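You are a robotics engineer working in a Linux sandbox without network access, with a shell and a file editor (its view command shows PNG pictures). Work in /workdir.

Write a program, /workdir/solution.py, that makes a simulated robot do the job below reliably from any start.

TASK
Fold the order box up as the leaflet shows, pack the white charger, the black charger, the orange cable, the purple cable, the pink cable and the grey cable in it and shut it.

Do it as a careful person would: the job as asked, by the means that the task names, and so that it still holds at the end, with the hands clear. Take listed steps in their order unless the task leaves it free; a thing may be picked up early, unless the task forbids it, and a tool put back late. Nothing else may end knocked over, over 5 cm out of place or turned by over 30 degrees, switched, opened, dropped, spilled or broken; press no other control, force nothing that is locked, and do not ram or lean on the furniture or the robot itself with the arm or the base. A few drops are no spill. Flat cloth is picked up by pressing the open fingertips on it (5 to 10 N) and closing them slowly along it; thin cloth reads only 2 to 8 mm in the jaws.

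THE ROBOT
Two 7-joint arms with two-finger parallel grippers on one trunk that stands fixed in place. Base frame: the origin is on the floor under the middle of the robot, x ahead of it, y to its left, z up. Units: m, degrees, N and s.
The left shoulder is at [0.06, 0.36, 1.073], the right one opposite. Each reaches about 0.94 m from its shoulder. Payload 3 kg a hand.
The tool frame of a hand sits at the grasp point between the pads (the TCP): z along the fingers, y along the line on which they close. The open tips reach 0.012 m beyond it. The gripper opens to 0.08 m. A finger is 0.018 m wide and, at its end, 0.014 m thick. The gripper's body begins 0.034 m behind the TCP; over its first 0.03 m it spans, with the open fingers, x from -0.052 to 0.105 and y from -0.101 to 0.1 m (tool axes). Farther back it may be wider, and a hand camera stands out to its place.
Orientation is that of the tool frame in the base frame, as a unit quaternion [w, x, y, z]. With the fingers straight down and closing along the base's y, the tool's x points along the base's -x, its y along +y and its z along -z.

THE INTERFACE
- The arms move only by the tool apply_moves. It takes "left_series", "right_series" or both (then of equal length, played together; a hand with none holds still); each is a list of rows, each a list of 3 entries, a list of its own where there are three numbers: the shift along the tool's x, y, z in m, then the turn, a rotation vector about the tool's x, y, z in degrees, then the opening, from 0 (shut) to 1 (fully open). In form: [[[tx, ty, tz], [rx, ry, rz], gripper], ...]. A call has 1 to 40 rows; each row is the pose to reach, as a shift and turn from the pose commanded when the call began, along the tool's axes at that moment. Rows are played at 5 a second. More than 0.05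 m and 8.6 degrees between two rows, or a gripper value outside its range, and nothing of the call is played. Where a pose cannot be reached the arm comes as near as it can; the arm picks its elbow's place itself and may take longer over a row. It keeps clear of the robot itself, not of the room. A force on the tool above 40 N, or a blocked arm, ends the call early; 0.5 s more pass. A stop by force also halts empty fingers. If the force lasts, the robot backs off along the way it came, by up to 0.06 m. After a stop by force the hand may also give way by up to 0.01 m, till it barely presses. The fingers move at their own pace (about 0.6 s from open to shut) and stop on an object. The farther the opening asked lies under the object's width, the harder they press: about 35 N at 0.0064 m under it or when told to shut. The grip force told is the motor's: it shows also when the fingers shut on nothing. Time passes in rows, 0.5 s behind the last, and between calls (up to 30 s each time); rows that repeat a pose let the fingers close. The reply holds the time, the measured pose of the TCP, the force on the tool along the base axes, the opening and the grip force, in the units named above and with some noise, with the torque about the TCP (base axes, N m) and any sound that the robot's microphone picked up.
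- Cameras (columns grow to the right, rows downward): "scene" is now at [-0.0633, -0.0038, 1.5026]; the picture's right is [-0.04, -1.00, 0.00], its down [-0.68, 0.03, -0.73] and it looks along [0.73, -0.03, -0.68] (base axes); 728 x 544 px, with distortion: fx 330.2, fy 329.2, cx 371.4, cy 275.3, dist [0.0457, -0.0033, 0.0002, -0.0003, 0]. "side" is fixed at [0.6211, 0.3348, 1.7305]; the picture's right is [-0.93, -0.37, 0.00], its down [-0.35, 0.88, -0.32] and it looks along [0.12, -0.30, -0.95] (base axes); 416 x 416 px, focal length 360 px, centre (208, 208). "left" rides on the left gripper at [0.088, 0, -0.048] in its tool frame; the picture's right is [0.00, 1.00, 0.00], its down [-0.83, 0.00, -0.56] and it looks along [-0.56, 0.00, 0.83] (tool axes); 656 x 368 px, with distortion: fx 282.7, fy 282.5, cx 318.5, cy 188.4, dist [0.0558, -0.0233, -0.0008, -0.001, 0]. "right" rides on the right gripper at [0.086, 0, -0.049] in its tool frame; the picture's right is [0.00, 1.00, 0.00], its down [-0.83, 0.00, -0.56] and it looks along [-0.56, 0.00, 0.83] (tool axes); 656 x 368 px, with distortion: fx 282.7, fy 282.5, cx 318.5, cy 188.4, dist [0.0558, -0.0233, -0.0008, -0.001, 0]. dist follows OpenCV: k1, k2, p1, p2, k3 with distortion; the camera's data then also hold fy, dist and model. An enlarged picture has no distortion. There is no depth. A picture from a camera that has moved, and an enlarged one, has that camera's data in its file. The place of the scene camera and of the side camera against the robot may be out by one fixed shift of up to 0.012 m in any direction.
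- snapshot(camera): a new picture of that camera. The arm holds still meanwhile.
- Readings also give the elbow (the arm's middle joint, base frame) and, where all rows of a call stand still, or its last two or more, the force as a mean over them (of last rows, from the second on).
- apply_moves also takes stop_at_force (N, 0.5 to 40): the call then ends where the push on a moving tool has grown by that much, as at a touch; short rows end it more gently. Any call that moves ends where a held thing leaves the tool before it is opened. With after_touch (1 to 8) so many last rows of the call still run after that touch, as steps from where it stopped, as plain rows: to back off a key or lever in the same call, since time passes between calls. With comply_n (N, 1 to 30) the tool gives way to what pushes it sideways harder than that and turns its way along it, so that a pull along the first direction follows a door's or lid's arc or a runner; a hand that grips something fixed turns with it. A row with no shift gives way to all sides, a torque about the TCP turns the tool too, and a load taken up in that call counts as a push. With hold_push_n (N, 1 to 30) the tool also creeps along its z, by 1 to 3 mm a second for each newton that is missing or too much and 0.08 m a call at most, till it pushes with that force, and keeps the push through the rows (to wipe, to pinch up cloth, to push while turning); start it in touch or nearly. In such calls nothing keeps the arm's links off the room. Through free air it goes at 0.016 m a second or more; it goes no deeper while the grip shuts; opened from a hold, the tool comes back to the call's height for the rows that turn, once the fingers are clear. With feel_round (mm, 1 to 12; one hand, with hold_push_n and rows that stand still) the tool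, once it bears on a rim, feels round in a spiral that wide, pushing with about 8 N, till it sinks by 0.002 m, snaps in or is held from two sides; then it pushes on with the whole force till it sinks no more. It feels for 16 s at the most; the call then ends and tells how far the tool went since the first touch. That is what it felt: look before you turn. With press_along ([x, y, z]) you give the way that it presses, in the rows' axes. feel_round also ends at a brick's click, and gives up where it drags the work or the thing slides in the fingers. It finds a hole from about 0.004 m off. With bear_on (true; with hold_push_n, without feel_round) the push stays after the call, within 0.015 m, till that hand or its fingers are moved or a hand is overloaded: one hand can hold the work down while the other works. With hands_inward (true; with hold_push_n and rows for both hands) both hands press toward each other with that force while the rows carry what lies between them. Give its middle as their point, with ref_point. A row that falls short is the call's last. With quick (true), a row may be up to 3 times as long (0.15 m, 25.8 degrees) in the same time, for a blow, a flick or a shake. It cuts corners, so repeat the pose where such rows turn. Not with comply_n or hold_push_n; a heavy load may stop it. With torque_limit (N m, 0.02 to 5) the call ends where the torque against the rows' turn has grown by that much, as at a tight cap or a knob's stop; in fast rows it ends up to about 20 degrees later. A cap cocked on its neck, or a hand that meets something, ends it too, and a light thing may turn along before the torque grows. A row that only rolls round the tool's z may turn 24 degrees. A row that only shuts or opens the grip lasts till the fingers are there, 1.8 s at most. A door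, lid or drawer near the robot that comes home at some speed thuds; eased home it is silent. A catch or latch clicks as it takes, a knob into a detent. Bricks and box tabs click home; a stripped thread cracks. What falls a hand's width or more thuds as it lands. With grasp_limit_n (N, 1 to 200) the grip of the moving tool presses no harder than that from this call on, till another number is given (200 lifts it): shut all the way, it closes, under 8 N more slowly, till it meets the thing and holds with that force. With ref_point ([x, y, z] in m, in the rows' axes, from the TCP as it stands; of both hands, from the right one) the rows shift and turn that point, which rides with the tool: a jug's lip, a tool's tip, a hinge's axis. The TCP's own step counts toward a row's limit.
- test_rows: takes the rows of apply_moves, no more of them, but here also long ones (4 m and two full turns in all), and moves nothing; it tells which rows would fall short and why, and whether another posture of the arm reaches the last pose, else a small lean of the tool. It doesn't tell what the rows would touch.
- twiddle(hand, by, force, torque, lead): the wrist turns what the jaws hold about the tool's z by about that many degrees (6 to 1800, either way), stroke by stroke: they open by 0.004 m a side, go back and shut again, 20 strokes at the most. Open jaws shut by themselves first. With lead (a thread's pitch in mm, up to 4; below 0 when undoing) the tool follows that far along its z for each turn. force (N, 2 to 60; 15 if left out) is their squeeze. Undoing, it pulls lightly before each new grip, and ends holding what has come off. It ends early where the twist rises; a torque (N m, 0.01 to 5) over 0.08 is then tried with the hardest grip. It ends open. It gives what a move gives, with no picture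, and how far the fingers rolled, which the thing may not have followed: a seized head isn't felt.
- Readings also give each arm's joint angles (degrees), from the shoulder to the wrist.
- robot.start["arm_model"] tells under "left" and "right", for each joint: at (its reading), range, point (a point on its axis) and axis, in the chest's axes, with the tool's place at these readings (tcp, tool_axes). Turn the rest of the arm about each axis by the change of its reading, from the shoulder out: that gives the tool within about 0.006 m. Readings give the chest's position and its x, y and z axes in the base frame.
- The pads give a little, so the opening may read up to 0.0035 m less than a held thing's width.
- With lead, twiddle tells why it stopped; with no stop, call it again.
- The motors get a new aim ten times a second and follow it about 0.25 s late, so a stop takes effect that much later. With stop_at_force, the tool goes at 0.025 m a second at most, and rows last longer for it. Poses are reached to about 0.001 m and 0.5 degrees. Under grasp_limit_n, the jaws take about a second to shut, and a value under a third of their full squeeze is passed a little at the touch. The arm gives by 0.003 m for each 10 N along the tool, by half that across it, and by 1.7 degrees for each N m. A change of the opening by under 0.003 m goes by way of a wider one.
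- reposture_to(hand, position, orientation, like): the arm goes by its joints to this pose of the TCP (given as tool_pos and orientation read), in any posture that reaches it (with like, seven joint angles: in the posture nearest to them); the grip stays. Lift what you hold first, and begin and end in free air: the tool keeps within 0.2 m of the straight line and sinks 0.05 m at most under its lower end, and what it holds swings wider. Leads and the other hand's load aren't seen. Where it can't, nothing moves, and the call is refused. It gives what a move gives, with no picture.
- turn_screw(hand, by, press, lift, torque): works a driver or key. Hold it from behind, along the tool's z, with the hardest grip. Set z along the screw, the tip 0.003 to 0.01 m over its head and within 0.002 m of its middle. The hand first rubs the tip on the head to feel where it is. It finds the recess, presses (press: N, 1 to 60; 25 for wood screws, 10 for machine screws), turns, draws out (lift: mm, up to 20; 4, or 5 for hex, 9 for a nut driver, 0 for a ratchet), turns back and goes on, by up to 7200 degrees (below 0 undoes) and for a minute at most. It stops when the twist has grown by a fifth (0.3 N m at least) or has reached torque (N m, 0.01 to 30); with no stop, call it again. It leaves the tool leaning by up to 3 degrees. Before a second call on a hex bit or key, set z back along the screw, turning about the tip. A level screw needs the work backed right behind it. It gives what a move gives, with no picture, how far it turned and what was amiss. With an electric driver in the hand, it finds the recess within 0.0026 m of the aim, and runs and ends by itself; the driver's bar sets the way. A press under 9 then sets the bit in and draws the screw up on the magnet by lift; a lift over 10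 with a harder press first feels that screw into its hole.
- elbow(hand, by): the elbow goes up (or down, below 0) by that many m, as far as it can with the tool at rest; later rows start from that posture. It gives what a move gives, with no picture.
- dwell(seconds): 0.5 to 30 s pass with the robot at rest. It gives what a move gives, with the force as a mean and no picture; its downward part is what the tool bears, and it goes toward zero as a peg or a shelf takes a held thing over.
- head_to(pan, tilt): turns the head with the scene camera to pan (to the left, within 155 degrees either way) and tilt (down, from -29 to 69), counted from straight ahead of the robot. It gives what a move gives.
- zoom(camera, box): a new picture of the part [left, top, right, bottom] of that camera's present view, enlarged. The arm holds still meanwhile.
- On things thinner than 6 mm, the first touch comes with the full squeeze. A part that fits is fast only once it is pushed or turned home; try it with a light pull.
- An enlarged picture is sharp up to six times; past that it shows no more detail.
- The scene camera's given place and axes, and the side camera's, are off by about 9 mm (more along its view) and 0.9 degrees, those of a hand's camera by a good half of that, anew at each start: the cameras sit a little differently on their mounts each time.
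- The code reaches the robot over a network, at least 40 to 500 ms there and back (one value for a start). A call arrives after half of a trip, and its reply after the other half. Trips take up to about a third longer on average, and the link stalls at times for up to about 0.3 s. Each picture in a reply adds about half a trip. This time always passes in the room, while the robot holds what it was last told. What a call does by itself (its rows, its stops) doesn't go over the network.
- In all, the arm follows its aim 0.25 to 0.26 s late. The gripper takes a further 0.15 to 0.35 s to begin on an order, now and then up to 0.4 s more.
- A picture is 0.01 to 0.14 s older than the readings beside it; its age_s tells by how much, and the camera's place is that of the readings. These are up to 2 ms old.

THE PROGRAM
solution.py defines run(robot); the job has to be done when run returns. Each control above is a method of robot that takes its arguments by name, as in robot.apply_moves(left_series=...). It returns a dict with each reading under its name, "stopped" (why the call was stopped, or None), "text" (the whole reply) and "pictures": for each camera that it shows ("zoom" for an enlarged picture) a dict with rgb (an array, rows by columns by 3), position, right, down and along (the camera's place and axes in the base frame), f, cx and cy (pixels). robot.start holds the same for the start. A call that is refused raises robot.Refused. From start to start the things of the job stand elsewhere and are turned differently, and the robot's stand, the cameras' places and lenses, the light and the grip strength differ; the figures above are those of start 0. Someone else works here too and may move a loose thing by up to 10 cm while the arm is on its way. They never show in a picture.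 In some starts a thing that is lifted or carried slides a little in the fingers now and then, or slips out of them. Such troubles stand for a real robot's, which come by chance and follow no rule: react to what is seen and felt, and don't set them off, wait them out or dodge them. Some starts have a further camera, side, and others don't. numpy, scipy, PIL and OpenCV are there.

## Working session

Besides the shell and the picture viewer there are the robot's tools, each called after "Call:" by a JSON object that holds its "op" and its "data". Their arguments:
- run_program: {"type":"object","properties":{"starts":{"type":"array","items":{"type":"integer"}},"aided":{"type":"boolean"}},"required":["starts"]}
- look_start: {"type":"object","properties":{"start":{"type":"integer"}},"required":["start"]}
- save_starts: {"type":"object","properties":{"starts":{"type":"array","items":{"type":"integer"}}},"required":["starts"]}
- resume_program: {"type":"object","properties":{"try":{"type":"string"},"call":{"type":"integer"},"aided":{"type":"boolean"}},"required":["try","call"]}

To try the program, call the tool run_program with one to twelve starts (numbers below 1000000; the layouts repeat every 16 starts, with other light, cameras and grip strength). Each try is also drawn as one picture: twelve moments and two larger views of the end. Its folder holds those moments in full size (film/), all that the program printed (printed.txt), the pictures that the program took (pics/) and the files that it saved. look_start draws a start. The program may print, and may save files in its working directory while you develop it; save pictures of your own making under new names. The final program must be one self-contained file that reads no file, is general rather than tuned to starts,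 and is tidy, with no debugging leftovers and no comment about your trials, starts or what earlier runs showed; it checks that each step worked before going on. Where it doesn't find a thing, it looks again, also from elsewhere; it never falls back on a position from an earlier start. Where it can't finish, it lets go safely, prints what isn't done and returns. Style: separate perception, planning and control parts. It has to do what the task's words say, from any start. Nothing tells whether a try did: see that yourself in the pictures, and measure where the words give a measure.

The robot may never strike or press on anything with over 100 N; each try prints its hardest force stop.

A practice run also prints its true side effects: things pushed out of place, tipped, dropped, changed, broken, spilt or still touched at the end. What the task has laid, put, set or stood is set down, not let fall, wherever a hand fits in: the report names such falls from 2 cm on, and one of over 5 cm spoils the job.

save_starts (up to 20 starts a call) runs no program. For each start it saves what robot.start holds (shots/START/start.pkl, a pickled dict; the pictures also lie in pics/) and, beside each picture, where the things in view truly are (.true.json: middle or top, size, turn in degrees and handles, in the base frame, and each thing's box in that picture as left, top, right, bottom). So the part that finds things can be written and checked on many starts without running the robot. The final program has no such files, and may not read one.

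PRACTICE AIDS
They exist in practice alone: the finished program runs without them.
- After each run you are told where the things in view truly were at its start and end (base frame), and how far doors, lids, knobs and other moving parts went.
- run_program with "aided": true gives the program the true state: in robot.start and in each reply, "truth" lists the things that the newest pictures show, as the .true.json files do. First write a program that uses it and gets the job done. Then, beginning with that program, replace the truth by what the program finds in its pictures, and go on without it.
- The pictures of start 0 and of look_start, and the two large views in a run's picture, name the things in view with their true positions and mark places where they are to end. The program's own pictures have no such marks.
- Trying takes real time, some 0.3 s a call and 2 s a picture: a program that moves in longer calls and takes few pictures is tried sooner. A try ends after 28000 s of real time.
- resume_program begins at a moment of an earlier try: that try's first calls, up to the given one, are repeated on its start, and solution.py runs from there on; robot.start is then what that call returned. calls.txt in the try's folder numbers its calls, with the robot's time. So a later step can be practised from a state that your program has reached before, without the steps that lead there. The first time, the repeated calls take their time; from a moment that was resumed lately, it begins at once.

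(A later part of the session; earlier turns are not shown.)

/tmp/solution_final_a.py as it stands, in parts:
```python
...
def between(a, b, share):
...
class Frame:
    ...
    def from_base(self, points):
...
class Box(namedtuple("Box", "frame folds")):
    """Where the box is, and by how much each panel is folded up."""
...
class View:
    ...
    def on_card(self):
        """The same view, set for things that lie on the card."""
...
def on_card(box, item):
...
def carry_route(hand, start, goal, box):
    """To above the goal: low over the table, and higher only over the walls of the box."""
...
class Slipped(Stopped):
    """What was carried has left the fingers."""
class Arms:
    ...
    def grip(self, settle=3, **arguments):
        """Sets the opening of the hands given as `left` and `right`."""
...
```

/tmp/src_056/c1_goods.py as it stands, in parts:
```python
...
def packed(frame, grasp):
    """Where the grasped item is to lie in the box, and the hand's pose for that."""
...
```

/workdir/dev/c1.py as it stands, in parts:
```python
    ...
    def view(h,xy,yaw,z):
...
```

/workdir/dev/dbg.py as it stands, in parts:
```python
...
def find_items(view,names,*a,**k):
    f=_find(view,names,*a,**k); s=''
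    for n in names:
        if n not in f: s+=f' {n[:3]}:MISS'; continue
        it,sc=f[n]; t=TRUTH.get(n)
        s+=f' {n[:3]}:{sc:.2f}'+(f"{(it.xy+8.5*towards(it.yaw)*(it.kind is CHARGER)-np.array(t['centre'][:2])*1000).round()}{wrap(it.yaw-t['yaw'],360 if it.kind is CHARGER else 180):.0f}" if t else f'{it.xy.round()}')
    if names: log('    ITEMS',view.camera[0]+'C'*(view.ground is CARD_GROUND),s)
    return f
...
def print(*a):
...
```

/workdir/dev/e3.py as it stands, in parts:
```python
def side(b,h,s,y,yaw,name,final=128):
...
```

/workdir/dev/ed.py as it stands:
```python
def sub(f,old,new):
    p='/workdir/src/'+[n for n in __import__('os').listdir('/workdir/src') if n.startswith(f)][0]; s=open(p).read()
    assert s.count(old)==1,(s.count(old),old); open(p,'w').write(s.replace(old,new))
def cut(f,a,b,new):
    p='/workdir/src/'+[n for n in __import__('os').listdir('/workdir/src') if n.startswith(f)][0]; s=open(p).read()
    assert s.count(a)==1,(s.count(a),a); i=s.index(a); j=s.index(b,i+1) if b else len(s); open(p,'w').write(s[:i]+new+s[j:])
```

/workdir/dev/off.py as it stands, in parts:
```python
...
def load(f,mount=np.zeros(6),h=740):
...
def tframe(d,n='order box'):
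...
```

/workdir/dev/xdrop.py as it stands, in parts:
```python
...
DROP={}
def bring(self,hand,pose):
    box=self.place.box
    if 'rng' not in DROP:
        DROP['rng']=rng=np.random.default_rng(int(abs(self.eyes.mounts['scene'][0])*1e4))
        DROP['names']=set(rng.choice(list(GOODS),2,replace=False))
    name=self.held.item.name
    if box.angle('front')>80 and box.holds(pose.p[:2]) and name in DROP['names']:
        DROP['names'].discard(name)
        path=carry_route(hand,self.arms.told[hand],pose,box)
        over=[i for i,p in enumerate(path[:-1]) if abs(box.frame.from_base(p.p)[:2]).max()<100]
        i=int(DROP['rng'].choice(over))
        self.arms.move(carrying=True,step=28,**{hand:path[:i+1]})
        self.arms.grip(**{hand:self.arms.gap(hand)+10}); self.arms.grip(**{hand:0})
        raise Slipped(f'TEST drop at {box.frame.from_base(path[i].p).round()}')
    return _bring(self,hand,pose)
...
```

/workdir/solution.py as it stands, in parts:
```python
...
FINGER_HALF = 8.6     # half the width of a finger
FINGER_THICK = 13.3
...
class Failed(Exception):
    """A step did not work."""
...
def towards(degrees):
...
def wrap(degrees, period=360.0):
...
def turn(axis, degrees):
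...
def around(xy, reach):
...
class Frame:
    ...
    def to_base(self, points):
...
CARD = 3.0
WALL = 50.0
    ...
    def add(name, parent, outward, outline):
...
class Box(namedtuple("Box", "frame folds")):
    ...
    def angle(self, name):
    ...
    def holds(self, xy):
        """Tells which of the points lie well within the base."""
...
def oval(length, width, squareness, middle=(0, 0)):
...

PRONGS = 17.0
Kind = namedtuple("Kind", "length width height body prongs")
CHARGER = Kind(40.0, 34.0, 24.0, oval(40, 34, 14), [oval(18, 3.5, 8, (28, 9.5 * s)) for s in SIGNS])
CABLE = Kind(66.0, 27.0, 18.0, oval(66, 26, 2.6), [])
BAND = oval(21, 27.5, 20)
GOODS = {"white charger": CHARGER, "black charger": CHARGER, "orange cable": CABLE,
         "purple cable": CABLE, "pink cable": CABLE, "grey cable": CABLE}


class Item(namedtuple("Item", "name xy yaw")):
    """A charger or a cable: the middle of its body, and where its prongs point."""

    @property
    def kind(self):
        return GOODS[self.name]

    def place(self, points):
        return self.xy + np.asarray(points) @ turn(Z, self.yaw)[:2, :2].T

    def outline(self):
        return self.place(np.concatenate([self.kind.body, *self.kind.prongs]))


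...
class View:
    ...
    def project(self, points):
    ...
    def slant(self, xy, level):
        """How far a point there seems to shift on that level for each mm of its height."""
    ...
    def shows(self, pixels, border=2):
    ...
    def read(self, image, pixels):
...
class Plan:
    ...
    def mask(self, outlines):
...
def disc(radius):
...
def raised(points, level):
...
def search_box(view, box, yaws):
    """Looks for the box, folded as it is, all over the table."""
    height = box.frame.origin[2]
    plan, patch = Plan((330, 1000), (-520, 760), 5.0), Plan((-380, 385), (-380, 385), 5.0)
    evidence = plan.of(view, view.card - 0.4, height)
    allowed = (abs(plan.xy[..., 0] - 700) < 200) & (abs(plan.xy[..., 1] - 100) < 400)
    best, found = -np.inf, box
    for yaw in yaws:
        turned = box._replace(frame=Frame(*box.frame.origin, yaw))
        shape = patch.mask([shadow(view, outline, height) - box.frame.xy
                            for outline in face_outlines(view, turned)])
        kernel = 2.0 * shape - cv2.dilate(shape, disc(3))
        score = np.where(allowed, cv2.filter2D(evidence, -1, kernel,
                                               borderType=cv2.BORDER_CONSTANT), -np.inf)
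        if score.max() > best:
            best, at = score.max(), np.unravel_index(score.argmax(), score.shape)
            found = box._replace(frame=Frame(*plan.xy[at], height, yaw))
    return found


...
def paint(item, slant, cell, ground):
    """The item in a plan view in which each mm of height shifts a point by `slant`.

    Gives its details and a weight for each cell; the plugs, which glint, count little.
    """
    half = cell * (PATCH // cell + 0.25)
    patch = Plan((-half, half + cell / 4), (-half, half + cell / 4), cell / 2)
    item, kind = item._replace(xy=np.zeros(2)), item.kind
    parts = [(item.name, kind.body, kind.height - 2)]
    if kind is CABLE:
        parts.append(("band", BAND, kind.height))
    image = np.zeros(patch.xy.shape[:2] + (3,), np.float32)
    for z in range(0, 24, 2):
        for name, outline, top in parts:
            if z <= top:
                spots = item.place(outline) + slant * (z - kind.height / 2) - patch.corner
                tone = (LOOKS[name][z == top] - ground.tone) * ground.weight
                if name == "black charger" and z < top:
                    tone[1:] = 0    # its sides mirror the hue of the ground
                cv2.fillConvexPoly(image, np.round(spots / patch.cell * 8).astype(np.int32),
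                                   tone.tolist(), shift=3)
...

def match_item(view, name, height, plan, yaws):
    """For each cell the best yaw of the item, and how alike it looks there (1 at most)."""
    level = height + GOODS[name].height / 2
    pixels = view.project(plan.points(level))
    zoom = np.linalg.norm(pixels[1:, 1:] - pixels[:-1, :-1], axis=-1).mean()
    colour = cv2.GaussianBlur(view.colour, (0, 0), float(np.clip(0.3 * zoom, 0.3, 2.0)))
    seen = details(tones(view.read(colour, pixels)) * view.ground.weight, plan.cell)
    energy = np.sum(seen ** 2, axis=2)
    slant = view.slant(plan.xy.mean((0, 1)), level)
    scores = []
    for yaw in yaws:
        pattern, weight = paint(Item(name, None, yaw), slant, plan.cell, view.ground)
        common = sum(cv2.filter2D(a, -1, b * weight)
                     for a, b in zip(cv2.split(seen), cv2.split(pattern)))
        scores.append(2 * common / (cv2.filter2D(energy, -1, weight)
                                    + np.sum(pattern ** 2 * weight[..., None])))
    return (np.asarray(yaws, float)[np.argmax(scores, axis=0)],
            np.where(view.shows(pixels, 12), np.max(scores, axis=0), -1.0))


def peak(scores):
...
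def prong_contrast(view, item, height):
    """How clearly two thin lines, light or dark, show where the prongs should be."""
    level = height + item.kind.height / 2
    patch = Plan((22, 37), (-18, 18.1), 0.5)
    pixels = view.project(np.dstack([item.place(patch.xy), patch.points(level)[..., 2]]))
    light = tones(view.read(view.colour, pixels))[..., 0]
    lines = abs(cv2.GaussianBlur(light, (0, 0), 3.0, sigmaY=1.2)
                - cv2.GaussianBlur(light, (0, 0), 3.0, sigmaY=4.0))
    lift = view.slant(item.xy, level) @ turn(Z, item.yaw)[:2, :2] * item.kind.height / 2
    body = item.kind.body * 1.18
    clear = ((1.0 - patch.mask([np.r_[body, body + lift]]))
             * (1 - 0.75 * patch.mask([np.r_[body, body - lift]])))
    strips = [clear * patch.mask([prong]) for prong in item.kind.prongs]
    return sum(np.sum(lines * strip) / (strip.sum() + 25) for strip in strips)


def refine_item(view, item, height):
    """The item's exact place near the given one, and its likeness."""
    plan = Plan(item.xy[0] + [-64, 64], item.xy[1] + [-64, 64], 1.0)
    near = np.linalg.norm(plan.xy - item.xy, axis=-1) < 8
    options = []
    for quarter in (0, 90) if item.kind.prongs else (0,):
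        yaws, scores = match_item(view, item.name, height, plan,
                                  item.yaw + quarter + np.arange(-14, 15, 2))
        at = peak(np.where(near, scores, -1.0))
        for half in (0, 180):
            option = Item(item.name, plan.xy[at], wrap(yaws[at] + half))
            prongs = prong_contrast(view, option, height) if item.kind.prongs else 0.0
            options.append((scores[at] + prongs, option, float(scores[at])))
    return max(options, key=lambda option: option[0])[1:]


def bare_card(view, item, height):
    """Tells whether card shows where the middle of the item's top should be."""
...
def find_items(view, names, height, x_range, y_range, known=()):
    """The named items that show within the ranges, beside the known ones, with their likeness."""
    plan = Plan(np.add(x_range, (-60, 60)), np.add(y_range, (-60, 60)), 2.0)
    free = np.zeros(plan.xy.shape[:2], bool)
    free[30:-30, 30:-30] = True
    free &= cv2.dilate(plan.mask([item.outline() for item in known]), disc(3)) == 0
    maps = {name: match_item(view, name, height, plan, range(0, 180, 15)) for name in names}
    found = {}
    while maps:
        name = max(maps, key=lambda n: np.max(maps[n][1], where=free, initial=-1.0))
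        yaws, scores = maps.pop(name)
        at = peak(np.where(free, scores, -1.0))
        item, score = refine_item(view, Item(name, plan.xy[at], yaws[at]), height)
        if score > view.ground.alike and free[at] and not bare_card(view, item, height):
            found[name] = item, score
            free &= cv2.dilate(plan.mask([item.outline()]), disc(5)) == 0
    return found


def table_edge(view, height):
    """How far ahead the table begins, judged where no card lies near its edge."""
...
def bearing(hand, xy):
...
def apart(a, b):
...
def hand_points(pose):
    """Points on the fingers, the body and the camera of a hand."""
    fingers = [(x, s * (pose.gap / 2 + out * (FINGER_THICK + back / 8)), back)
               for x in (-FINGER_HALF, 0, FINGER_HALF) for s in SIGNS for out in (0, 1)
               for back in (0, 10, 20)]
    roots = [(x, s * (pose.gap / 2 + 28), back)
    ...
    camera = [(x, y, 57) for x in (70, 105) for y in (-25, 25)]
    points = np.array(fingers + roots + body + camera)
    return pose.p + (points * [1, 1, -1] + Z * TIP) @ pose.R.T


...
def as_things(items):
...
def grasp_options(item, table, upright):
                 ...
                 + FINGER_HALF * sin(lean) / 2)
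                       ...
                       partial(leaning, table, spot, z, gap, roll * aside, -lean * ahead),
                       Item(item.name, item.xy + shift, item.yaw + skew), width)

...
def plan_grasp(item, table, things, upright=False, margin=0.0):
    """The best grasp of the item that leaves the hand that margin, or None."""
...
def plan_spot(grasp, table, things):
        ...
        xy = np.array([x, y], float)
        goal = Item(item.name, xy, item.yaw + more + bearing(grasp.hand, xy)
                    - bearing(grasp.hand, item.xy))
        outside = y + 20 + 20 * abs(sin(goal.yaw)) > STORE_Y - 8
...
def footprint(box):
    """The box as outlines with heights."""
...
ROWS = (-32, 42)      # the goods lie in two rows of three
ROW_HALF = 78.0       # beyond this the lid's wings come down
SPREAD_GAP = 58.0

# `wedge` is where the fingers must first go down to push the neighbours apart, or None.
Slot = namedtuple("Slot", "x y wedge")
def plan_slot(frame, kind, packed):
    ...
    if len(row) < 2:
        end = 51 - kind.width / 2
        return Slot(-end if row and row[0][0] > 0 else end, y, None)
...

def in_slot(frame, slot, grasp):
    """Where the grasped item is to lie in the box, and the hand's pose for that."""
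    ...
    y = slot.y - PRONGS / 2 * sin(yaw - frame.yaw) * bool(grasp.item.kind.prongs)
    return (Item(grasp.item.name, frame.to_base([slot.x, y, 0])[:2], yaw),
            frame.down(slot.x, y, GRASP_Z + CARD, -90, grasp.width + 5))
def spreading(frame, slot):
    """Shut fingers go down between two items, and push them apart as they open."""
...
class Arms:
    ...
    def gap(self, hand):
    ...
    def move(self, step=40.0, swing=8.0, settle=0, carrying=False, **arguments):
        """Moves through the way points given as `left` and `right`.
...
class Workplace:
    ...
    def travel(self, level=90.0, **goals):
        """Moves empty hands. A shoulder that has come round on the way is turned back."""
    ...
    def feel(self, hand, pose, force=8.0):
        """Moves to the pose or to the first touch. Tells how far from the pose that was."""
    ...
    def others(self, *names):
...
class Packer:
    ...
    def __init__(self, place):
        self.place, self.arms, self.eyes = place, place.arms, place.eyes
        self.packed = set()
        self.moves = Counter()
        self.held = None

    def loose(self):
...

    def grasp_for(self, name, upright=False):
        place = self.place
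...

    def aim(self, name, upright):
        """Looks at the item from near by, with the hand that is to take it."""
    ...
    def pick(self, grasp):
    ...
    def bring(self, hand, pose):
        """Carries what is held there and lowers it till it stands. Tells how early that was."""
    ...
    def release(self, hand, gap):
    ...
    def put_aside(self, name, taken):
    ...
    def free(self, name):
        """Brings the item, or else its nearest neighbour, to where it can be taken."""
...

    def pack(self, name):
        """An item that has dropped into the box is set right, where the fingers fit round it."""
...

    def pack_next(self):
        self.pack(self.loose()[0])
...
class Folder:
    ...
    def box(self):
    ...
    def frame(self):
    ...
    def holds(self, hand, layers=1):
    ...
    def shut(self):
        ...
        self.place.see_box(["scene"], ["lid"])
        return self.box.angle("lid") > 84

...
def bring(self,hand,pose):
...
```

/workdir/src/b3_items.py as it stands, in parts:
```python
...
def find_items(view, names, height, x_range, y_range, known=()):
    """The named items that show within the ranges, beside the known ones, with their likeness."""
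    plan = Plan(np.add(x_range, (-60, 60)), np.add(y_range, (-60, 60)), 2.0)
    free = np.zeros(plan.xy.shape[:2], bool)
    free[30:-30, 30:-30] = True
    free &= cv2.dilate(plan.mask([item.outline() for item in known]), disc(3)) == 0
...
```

View /tmp/a.png

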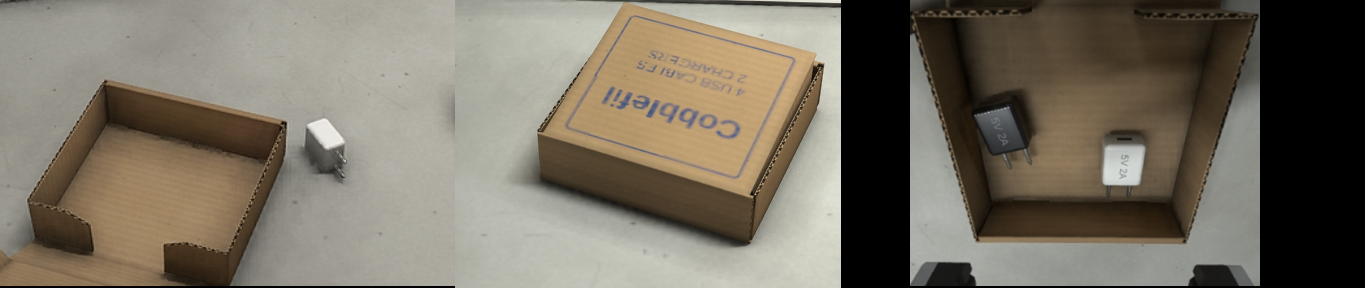

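```bash
cd /workdir && cp -r src /tmp/src_068 && python3 - <<'E'
import sys; sys.path.insert(0,'dev')
from ed import *
# model
cut('b1','PRONGS = 17.0','GOODS = {','''PRONGS = 17.0
PRONG = oval(18, 3.5, 8, (28, 0))

# `prongs` tells how far each prong is beside and above the middle of the body.
Kind = namedtuple("Kind", "length width height body prongs")

# Each sort as it lies flat, and as it may lie on its side after a fall.
CHARGER = (Kind(40.0, 34.0, 24.0, oval(40, 34, 14), [(-9.5, 0), (9.5, 0)]),
           Kind(40.0, 24.0, 34.0, oval(40, 24, 14), [(0, -9.5), (0, 9.5)]))
CABLE = (Kind(66.0, 27.0, 18.0, oval(66, 26, 2.6), []),
         Kind(66.0, 18.0, 26.0, oval(66, 17, 4), []))
''')
sub('b1','''class Item(namedtuple("Item", "name xy yaw")):''','''class Item(namedtuple("Item", "name xy yaw tipped", defaults=[False])):''')
sub('b1','return GOODS[self.name]','return GOODS[self.name][self.tipped]')
sub('b1','''        return self.place(np.concatenate([self.kind.body, *self.kind.prongs]))''','''        prongs = [PRONG + (0, y) for y, _ in self.kind.prongs]
        return self.place(np.concatenate([self.kind.body, *prongs]))''')
# perception
sub('b3','''    if kind is CABLE:
        parts.append(("band", BAND, kind.height))''','''    if not kind.prongs:
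        parts.append(("band", oval(21, kind.width + 0.5, 20), kind.height))''')
sub('b3','for z in range(0, 24, 2):','for z in np.arange(0, kind.height + 1, 2):')
sub('b3','''    if kind is CABLE:
        weight -=''','''    if not kind.prongs:
        weight -=''')
sub('b3','def match_item(view, name, height, plan, yaws):','def match_item(view, item, height, plan, yaws):')
sub('b3','level = height + GOODS[name].height / 2','level = height + item.kind.height / 2')
sub('b3','paint(Item(name, None, yaw), slant','paint(item._replace(yaw=yaw), slant')
sub('b3','match_item(view, item.name, height, plan,','match_item(view, item, height, plan,')
sub('b3','option = Item(item.name, plan.xy[at], wrap(yaws[at] + half))','option = item._replace(xy=plan.xy[at], yaw=wrap(yaws[at] + half))')
sub('b3','''    lift = view.slant(item.xy, level) @ turn(Z, item.yaw)[:2, :2] * item.kind.height / 2
    body = item.kind.body * 1.18
''','''    slant = view.slant(item.xy, level) @ turn(Z, item.yaw)[:2, :2]
    body, lift = item.kind.body * 1.18, slant * item.kind.height / 2
''')
sub('b3','[clear * patch.mask([prong]) for prong in item.kind.prongs]','[clear * patch.mask([PRONG + (0, y) + slant * z]) for y, z in item.kind.prongs]')
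cut('b3','    maps = {name: match_item(view, name','    return found','''    found = {}
    for tipped in (False, True):
        maps = {name: match_item(view, Item(name, None, 0, tipped), height, plan, range(0, 180, 15))
                for name in names if name not in found}
        while maps:
            name = max(maps, key=lambda n: np.max(maps[n][1], where=free, initial=-1.0))
            yaws, scores = maps.pop(name)
            at = peak(np.where(free, scores, -1.0))
            item, score = refine_item(view, Item(name, plan.xy[at], yaws[at], tipped), height)
            if score > view.ground.alike and free[at] and not bare_card(view, item, height):
                found[name] = item, score
                free &= cv2.dilate(plan.mask([item.outline()]), disc(5)) == 0
''')
# planning
sub('c1','''    """Points on the fingers, the body and the camera of a hand."""
''','''    """Points on the fingers, the body and the camera of a hand, and between its jaws."""
    jaws = [(0, y, 0) for y in np.linspace(-pose.gap / 2, pose.gap / 2, 25)]
''')
sub('c1','np.array(fingers + roots + body + camera)','np.array(jaws + fingers + roots + body + camera)')
sub('c1','Item(item.name, item.xy + shift, item.yaw + skew), width)','item._replace(xy=item.xy + shift, yaw=item.yaw + skew), width)')
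sub('c1','''        goal = Item(item.name, xy, item.yaw + more + bearing(grasp.hand, xy)
                    - bearing(grasp.hand, item.xy))''','''        swing = bearing(grasp.hand, xy) - bearing(grasp.hand, item.xy)
        goal = item._replace(xy=xy, yaw=item.yaw + swing + more)''')
sub('c1','''    return (Item(grasp.item.name, frame.to_base([slot.x, y, 0])[:2], yaw),''','''    return (grasp.item._replace(xy=frame.to_base([slot.x, y, 0])[:2], yaw=yaw),''')
sub('c1','''ROW_HALF = 78.0       # beyond this the lid's wings come down
''','''ROW_HALF = 78.0       # beyond this the lid's wings come down
SLOT_HALF = 51.0      # beyond this the fingers have no room beside an item
''')
sub('c1','end = 51 - kind.width / 2','end = SLOT_HALF - kind.width / 2')
sub('c1','''def in_slot(frame''','''def roomiest_slot(frame, kind, packed):
    """Where an item and the fingers have most room, when the goods do not lie in rows."""
    shapes = [oval(kind.width, kind.length + PRONGS * bool(kind.prongs), 3),
              oval(kind.width + 2 * FINGER_THICK + 5, 2 * FINGER_HALF, 8)]

    def room(xy):
        return min((apart(frame.to_base(raised(shape + xy, 0))[:, :2], item.outline())
                    for shape in shapes for item in packed), default=0)

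    end = SLOT_HALF - kind.width / 2
    return Slot(*max(product(np.linspace(-end, end, 15), range(-36, 45, 5)), key=room), None)


def in_slot(frame''')
# job
sub('e_','''        self.packed = set()
''','''        self.packed = set()
        self.crowded = set()    # the goods for which there was no room in their row
''')
cut('e_','    def pack(self, name):','    def pack_next','''    def inside(self, name):
        return self.place.box.holds(self.item(name).xy)

    def prepare_slot(self, name):
        place = self.place
        plan = roomiest_slot if name in self.crowded else plan_slot
        slot = plan(place.box.frame, self.item(name).kind, place.others(*self.loose()))
        if slot.wedge is not None and not self.inside(name):
            path = spreading(place.box.frame, slot)
            place.travel(level=75, right=path[0])
            if place.feel("right", path[1]) < 5:
                self.arms.move(right=path[2:])
        return slot

    def put_in(self, grasp, slot):
        """In a crowded box an item may rest on another, as long as it stays under the lid."""
        name = grasp.item.name
        self.pick(grasp)
        if self.arms.gap("right") > grasp.width + 4:
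            raise Failed(f"the {name} is held askew")
        item, pose = in_slot(self.place.box.frame, slot, grasp)
        headroom = WALL - CARD - item.kind.height if name in self.crowded else 12
        if self.bring("right", pose) > headroom:
            self.crowded ^= {name}
            raise Failed(f"there is no room for the {name}")
        self.release("right", pose.gap)
        self.place.items[name] = item

    def pack(self, name):
        """An item that has dropped into the box is set right, where the fingers fit round it."""
        if self.inside(name) and not self.grasp_for(name, upright=True) and self.grasp_for(name):
            self.put_aside(name, footprint(self.place.box))
        slot = self.prepare_slot(name)
        for _ in range(4):
            grasp = self.aim(name, upright=True)
            if grasp or self.inside(name):
                break
            self.free(name)
        if grasp:
            self.put_in(grasp, slot)
        elif not self.inside(name):
            raise Failed(f"the {name} cannot be grasped")
        self.packed.add(name)

''')
cut('e_','    def grasp_for(self','    def aim(self','''    def item(self, name):
        if name not in self.place.items:
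            raise Failed(f"the {name} is not to be seen")
        return self.place.items[name]

    def grasp_for(self, name, upright=False):
        place = self.place
        return plan_grasp(self.item(name), place.table,
                          as_things(place.others(name)) + footprint(place.box), upright)

''')
sub('e_','return self.box.angle("lid") > 84','return self.box.angle("lid") > 87')
E
sed -i 's/(it.kind is CHARGER)/bool(it.kind.prongs)/; s/360 if it.kind is CHARGER else 180/360 if it.kind.prongs else 180/; s/s+=f. {n\[:3\]}:{sc:.2f}.+/s+=f" {n[:3]}{chr(84)*it.tipped}:{sc:.2f}"+/' dev/dbg.py; grep -n "tipped" dev/dbg.py | cut -c1-80
dev/mk final; awk 'length>100 {print FILENAME": "FNR}' src/*.py; grep -n "CABLE\|CHARGER\|BAND\|GOODS\[" solution.py | cut -c1-110; sed -n '/^def find_items/,/^def table_edge/p' solution.py | tail -8
cat > /tmp/t3.py <<'E'
exec(open('/workdir/dev/off.py').read())
R='/workdir/runs/068_start216/'; c=pickle.load(open(R+'cal.pk','rb'))
for f in sorted(glob.glob(R+'v2[0-2]*.pkl'))[1:13]:
    cam=f.split('_')[-1][:-4]; v=load(f,c[cam],c['height']); t=v.d['truth']['white charger']; xy=np.array(t['centre'][:2])*1000
    if not v.shows(v.project([*xy,755]),12): continue
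    g=find_items(v,['white charger'],740,*around(xy,40))
    print(f[-14:],[(i.tipped,round(s,2),(i.xy+8.5*towards(i.yaw)-xy).round(),round(wrap(i.yaw-t['yaw']))) for i,s in g.values()])
E
python3 /tmp/t3.py
```

```text
55:        s+=f" {n[:3]}{chr(84)*it.tipped}:{sc:.2f}"+(f"{(it.xy+8.5*towards(it.
225:CHARGER = (Kind(40.0, 34.0, 24.0, oval(40, 34, 14), [(-9.5, 0), (9.5, 0)]),
227:CABLE = (Kind(66.0, 27.0, 18.0, oval(66, 26, 2.6), []),
229:GOODS = {"white charger": CHARGER, "black charger": CHARGER, "orange cable": CABLE,
230:         "purple cable": CABLE, "pink cable": CABLE, "grey cable": CABLE}
238:        return GOODS[self.name][self.tipped]
            item, score = refine_item(view, Item(name, plan.xy[at], yaws[at], tipped), height)
            if score > view.ground.alike and free[at] and not bare_card(view, item, height):
                found[name] = item, score
                free &= cv2.dilate(plan.mask([item.outline()]), disc(5)) == 0
    return found


def table_edge(view, height):Traceback (most recent call last):
  File "/tmp/t3.py", line 6, in <module>
    g=find_items(v,['white charger'],740,*around(xy,40))
  File "/workdir/src/b3_items.py", line 130, in find_items
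    maps = {name: match_item(view, Item(name, None, 0, tipped), height, plan, range(0, 180, 15))
                  ~~~~~~~~~~^^^^^^^^^^^^^^^^^^^^^^^^^^^^^^^^^^^^^^^^^^^^^^^^^^^^^^^^^^^^^^^^^^^^
  File "/workdir/src/b3_items.py", line 70, in match_item
    pattern, weight = paint(item._replace(yaw=yaw), slant, plan.cell, view.ground)
                      ~~~~~^^^^^^^^^^^^^^^^^^^^^^^^^^^^^^^^^^^^^^^^^^^^^^^^^^^^^^^
  File "/workdir/src/b3_items.py", line 43, in paint
    tone = (LOOKS[name][z == top] - ground.tone) * ground.weight
            ~~~~~~~~~~~^^^^^^^^^^
TypeError: list indices must be integers or slices, not numpy.bool
```

```bash
cd /workdir && sed -i 's/for z in np.arange(0, kind.height + 1, 2):/for z in range(0, int(kind.height) + 1, 2):/' src/b3_items.py && python3 /tmp/t3.py; cat > /tmp/t4.py <<'E'
exec(open('/workdir/dev/off.py').read())
# false positives: every true item is blocked, all names are searched
_r=refine_item; S=[]
def refine_item(v,i,h):
    r=_r(v,i,h); S.append((r[0].tipped,r[1] if not bare_card(v,r[0],h) else 0,r[0].name[:3])); return r
for R in sorted(glob.glob('/workdir/runs/065_*')+glob.glob('/workdir/runs/068_*')+glob.glob('/workdir/runs/059_*')):
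    c=pickle.load(open(R+'/cal.pk','rb'))
    f=[f for f in sorted(glob.glob(R+'/v0*_scene.pkl')) if 'find_goods' in str(pickle.load(open(f,'rb'))['where'])][0]
    v=load(f,c['scene'],c['height']); T=v.d['truth']
    known=[Item(n,np.array(T[n]['centre'][:2])*1000-8.5*towards(T[n]['yaw'])*('char' in n),T[n]['yaw']) for n in GOODS]
    out=''
    for vv in (v,v.on_card()):
        S.clear(); t=time.time(); g=find_items(vv,list(GOODS),740,(540,1000),(-560,220),known)
        out+=' | '+' '.join('%.2f%s'%max(s[1:] for s in S if s[0]==k) for k in (0,1))+str([(n[:3],i.tipped) for n,(i,_) in g.items()] or '')
    print(R[-12:],out,round(time.time()-t,1))
E
python3 /tmp/t4.py
```

```text
v204_scene.pkl [(True, 0.79, array([2., 2.]), -3)]
v206_right.pkl []
v209_right.pkl [(True, 0.75, array([1., 2.]), -1)]
v211_right.pkl [(True, 0.8, array([0., 1.]), -1)]
v213_right.pkl [(True, 0.81, array([0., 2.]), 1)]
v215_right.pkl [(True, 0.77, array([0., 2.]), -3)]
v225_right.pkl []
/059_start25  | 0.60ora 0.51whi | 0.54ora 0.51gre[('ora', False), ('gre', True)] 5.6
/059_start26  | 0.48ora 0.49whi | 0.52whi 0.48gre[('whi', False), ('ora', False)] 5.0
/059_start27  | 0.52pur 0.45pur | 0.51gre 0.46bla[('gre', False)] 5.4
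/059_start28  | 0.60pur 0.52whi[('pur', False)] | 0.57pin 0.54pur[('pin', False), ('pur', True)] 5.6
/059_start29  | 0.49whi 0.56whi | 0.47ora 0.54gre[('gre', True)] 5.8
/059_start30  | 0.51pur 0.52whi | 0.51gre 0.46ora[('gre', False)] 5.6
/059_start31  | 0.61pur 0.49whi[('pur', False)] | 0.58pin 0.48whi[('pin', False), ('pur', False)] 5.3
/059_start35  | 0.50gre 0.52whi | 0.47pur 0.54gre[('gre', True)] 6.0
065_start105  | 0.59ora 0.48whi | 0.51ora 0.55gre[('ora', False), ('gre', True)] 5.4
065_start106  | 0.49gre 0.49whi | 0.50whi 0.46gre[('whi', False)] 5.4
065_start107  | 0.51pur 0.49whi | 0.49pur 0.54gre[('gre', True)] 6.5
065_start108  | 0.61pur 0.48whi[('pur', False)] | 0.57pin 0.51pur[('pin', False), ('ora', False), ('pur', True)] 5.5
065_start109  | 0.50gre 0.50whi | 0.49ora 0.54gre[('gre', True)] 7.0
065_start110  | 0.53pur 0.53gre | 0.50ora 0.55gre[('ora', False), ('gre', True)] 6.7
065_start111  | 0.59pur 0.54whi | 0.57pin 0.45whi[('pin', False), ('pur', False)] 5.7
/065_start97  | 0.59whi 0.56whi | 0.59whi 0.54gre[('ora', False), ('whi', False), ('gre', True)] 5.3
068_start216  | 0.53pur 0.54whi | 0.52pur 0.55gre[('pin', False), ('pur', False), ('gre', True)] 5.4
068_start217  | 0.58ora 0.52ora | 0.50ora 0.55gre[('ora', False), ('gre', True)] 5.9
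068_start218  | 0.50gre 0.47whi | 0.49whi 0.45gre 6.4
068_start219  | 0.52pur 0.50whi | 0.51gre 0.42pin[('gre', False)] 6.0
068_start220  | 0.60pur 0.57pur | 0.57pin 0.52pur[('pin', False), ('ora', False), ('pur', True)] 5.4
068_start221  | 0.48whi 0.53whi | 0.47ora 0.53gre[('gre', True)] 6.3
```

```bash
cd /workdir && python3 - <<'E'
import sys; sys.path.insert(0,'dev')
from ed import *
sub('b3','''    """The named items that show within the ranges, beside the known ones, with their likeness."""''','''    """The named items that show within the ranges, beside the known ones, with their likeness.

    Clear matches come first: of items that lie flat, then of those on their side.
    """''')
sub('b3','for tipped in (False, True):','for tipped, clearly in ((False, 0.1), (True, 0.1), (False, 0.0)):')
sub('b3','''            if score > view.ground.alike and free[at] and not bare_card(view, item, height):''','''            if (score > view.ground.alike + clearly and free[at]
                    and not bare_card(view, item, height)):''')
E
cat > /tmp/t5.py <<'E'
exec(open('/workdir/dev/off.py').read())
# regression: the goods as they really lay, in the views that the program takes
C=Counter()
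for R in sorted(glob.glob('/workdir/runs/065_*')+glob.glob('/workdir/runs/068_*')+glob.glob('/workdir/runs/059_*'))[int(sys.argv[1])::2]:
    if R.endswith('216'): continue
    c=pickle.load(open(R+'/cal.pk','rb'))
    for f in sorted(glob.glob(R+'/v*.pkl')):
        d=pickle.load(open(f,'rb')); w=str(d['where']); cam=d['camera']
        if not (('look_into' in w and cam=='right') or ('find_goods' in w and cam=='scene' and int(f[-13:-10])<40)): continue
        v=load(f,c[cam],c['height']); T=d['truth']; box=Box(tframe(d),{})
        P={n:np.array(T[n]['centre'][:2])*1000-8.5*towards(T[n]['yaw'])*('char' in n) for n in GOODS}
        if cam=='right':
            names=[n for n in GOODS if box.holds(P[n])]; g=find_items(v.on_card(),names,743,*around(box.frame.xy,95))
        else:
            names=list(GOODS); g=find_items(v,names,740,(540,1000),(-560,220))
        for n in names:
            k='miss' if n not in g else 'tipped' if g[n][0].tipped else 'off' if np.linalg.norm(g[n][0].xy-P[n])>7 else 'ok'
            C[cam,k]+=1
            if k!='ok': print(f[14:],n,k,round(g[n][1],2) if n in g else '',T[n]['tilt'])
print(C)
E
OMP_NUM_THREADS=1 python3 /tmp/t5.py 0 > /tmp/o0 & OMP_NUM_THREADS=1 python3 /tmp/t5.py 1 >/tmp/o1; wait; tail -n 12 /tmp/o0 /tmp/o1
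```

```text
==> /tmp/o0 <==
Counter({('right', 'ok'): 234, ('scene', 'ok'): 60})

==> /tmp/o1 <==
Counter({('right', 'ok'): 272, ('scene', 'ok'): 66})
```

```bash
cd /workdir && python3 - <<'E'
s=open('dev/xdrop.py').read()
s=s.replace("    name=self.held.item.name\n","""        DROP['r2']=np.random.default_rng(int(abs(self.eyes.mounts['scene'][1])*1e4))
        DROP['wall']=set(DROP['r2'].choice([n for n in GOODS if n not in DROP['names']],2,replace=False))
    name=self.held.item.name
    if box.angle('front')>80 and box.holds(pose.p[:2]) and name in DROP['wall']:
        DROP['wall'].discard(name)
        path=carry_route(hand,self.arms.told[hand],pose,box); at=DROP['r2'].uniform(94,114)
        d=[abs(box.frame.from_base(p.p)[:2]).max() for p in path]; i=int(np.argmax(np.array(d)<at))
        end=between(path[i-1],path[i],(d[i-1]-at)/(d[i-1]-d[i]))
        self.arms.move(carrying=True,step=28,**{hand:path[:i]+[end]})
        self.arms.grip(**{hand:self.arms.gap(hand)+10}); self.arms.grip(**{hand:0})
        raise Slipped(f'TEST wall at {box.frame.from_base(end.p).round()}')
""")
open('dev/xdrop.py','w').write(s)
E
dev/mk x=xdrop
```

```text
(no output)
```

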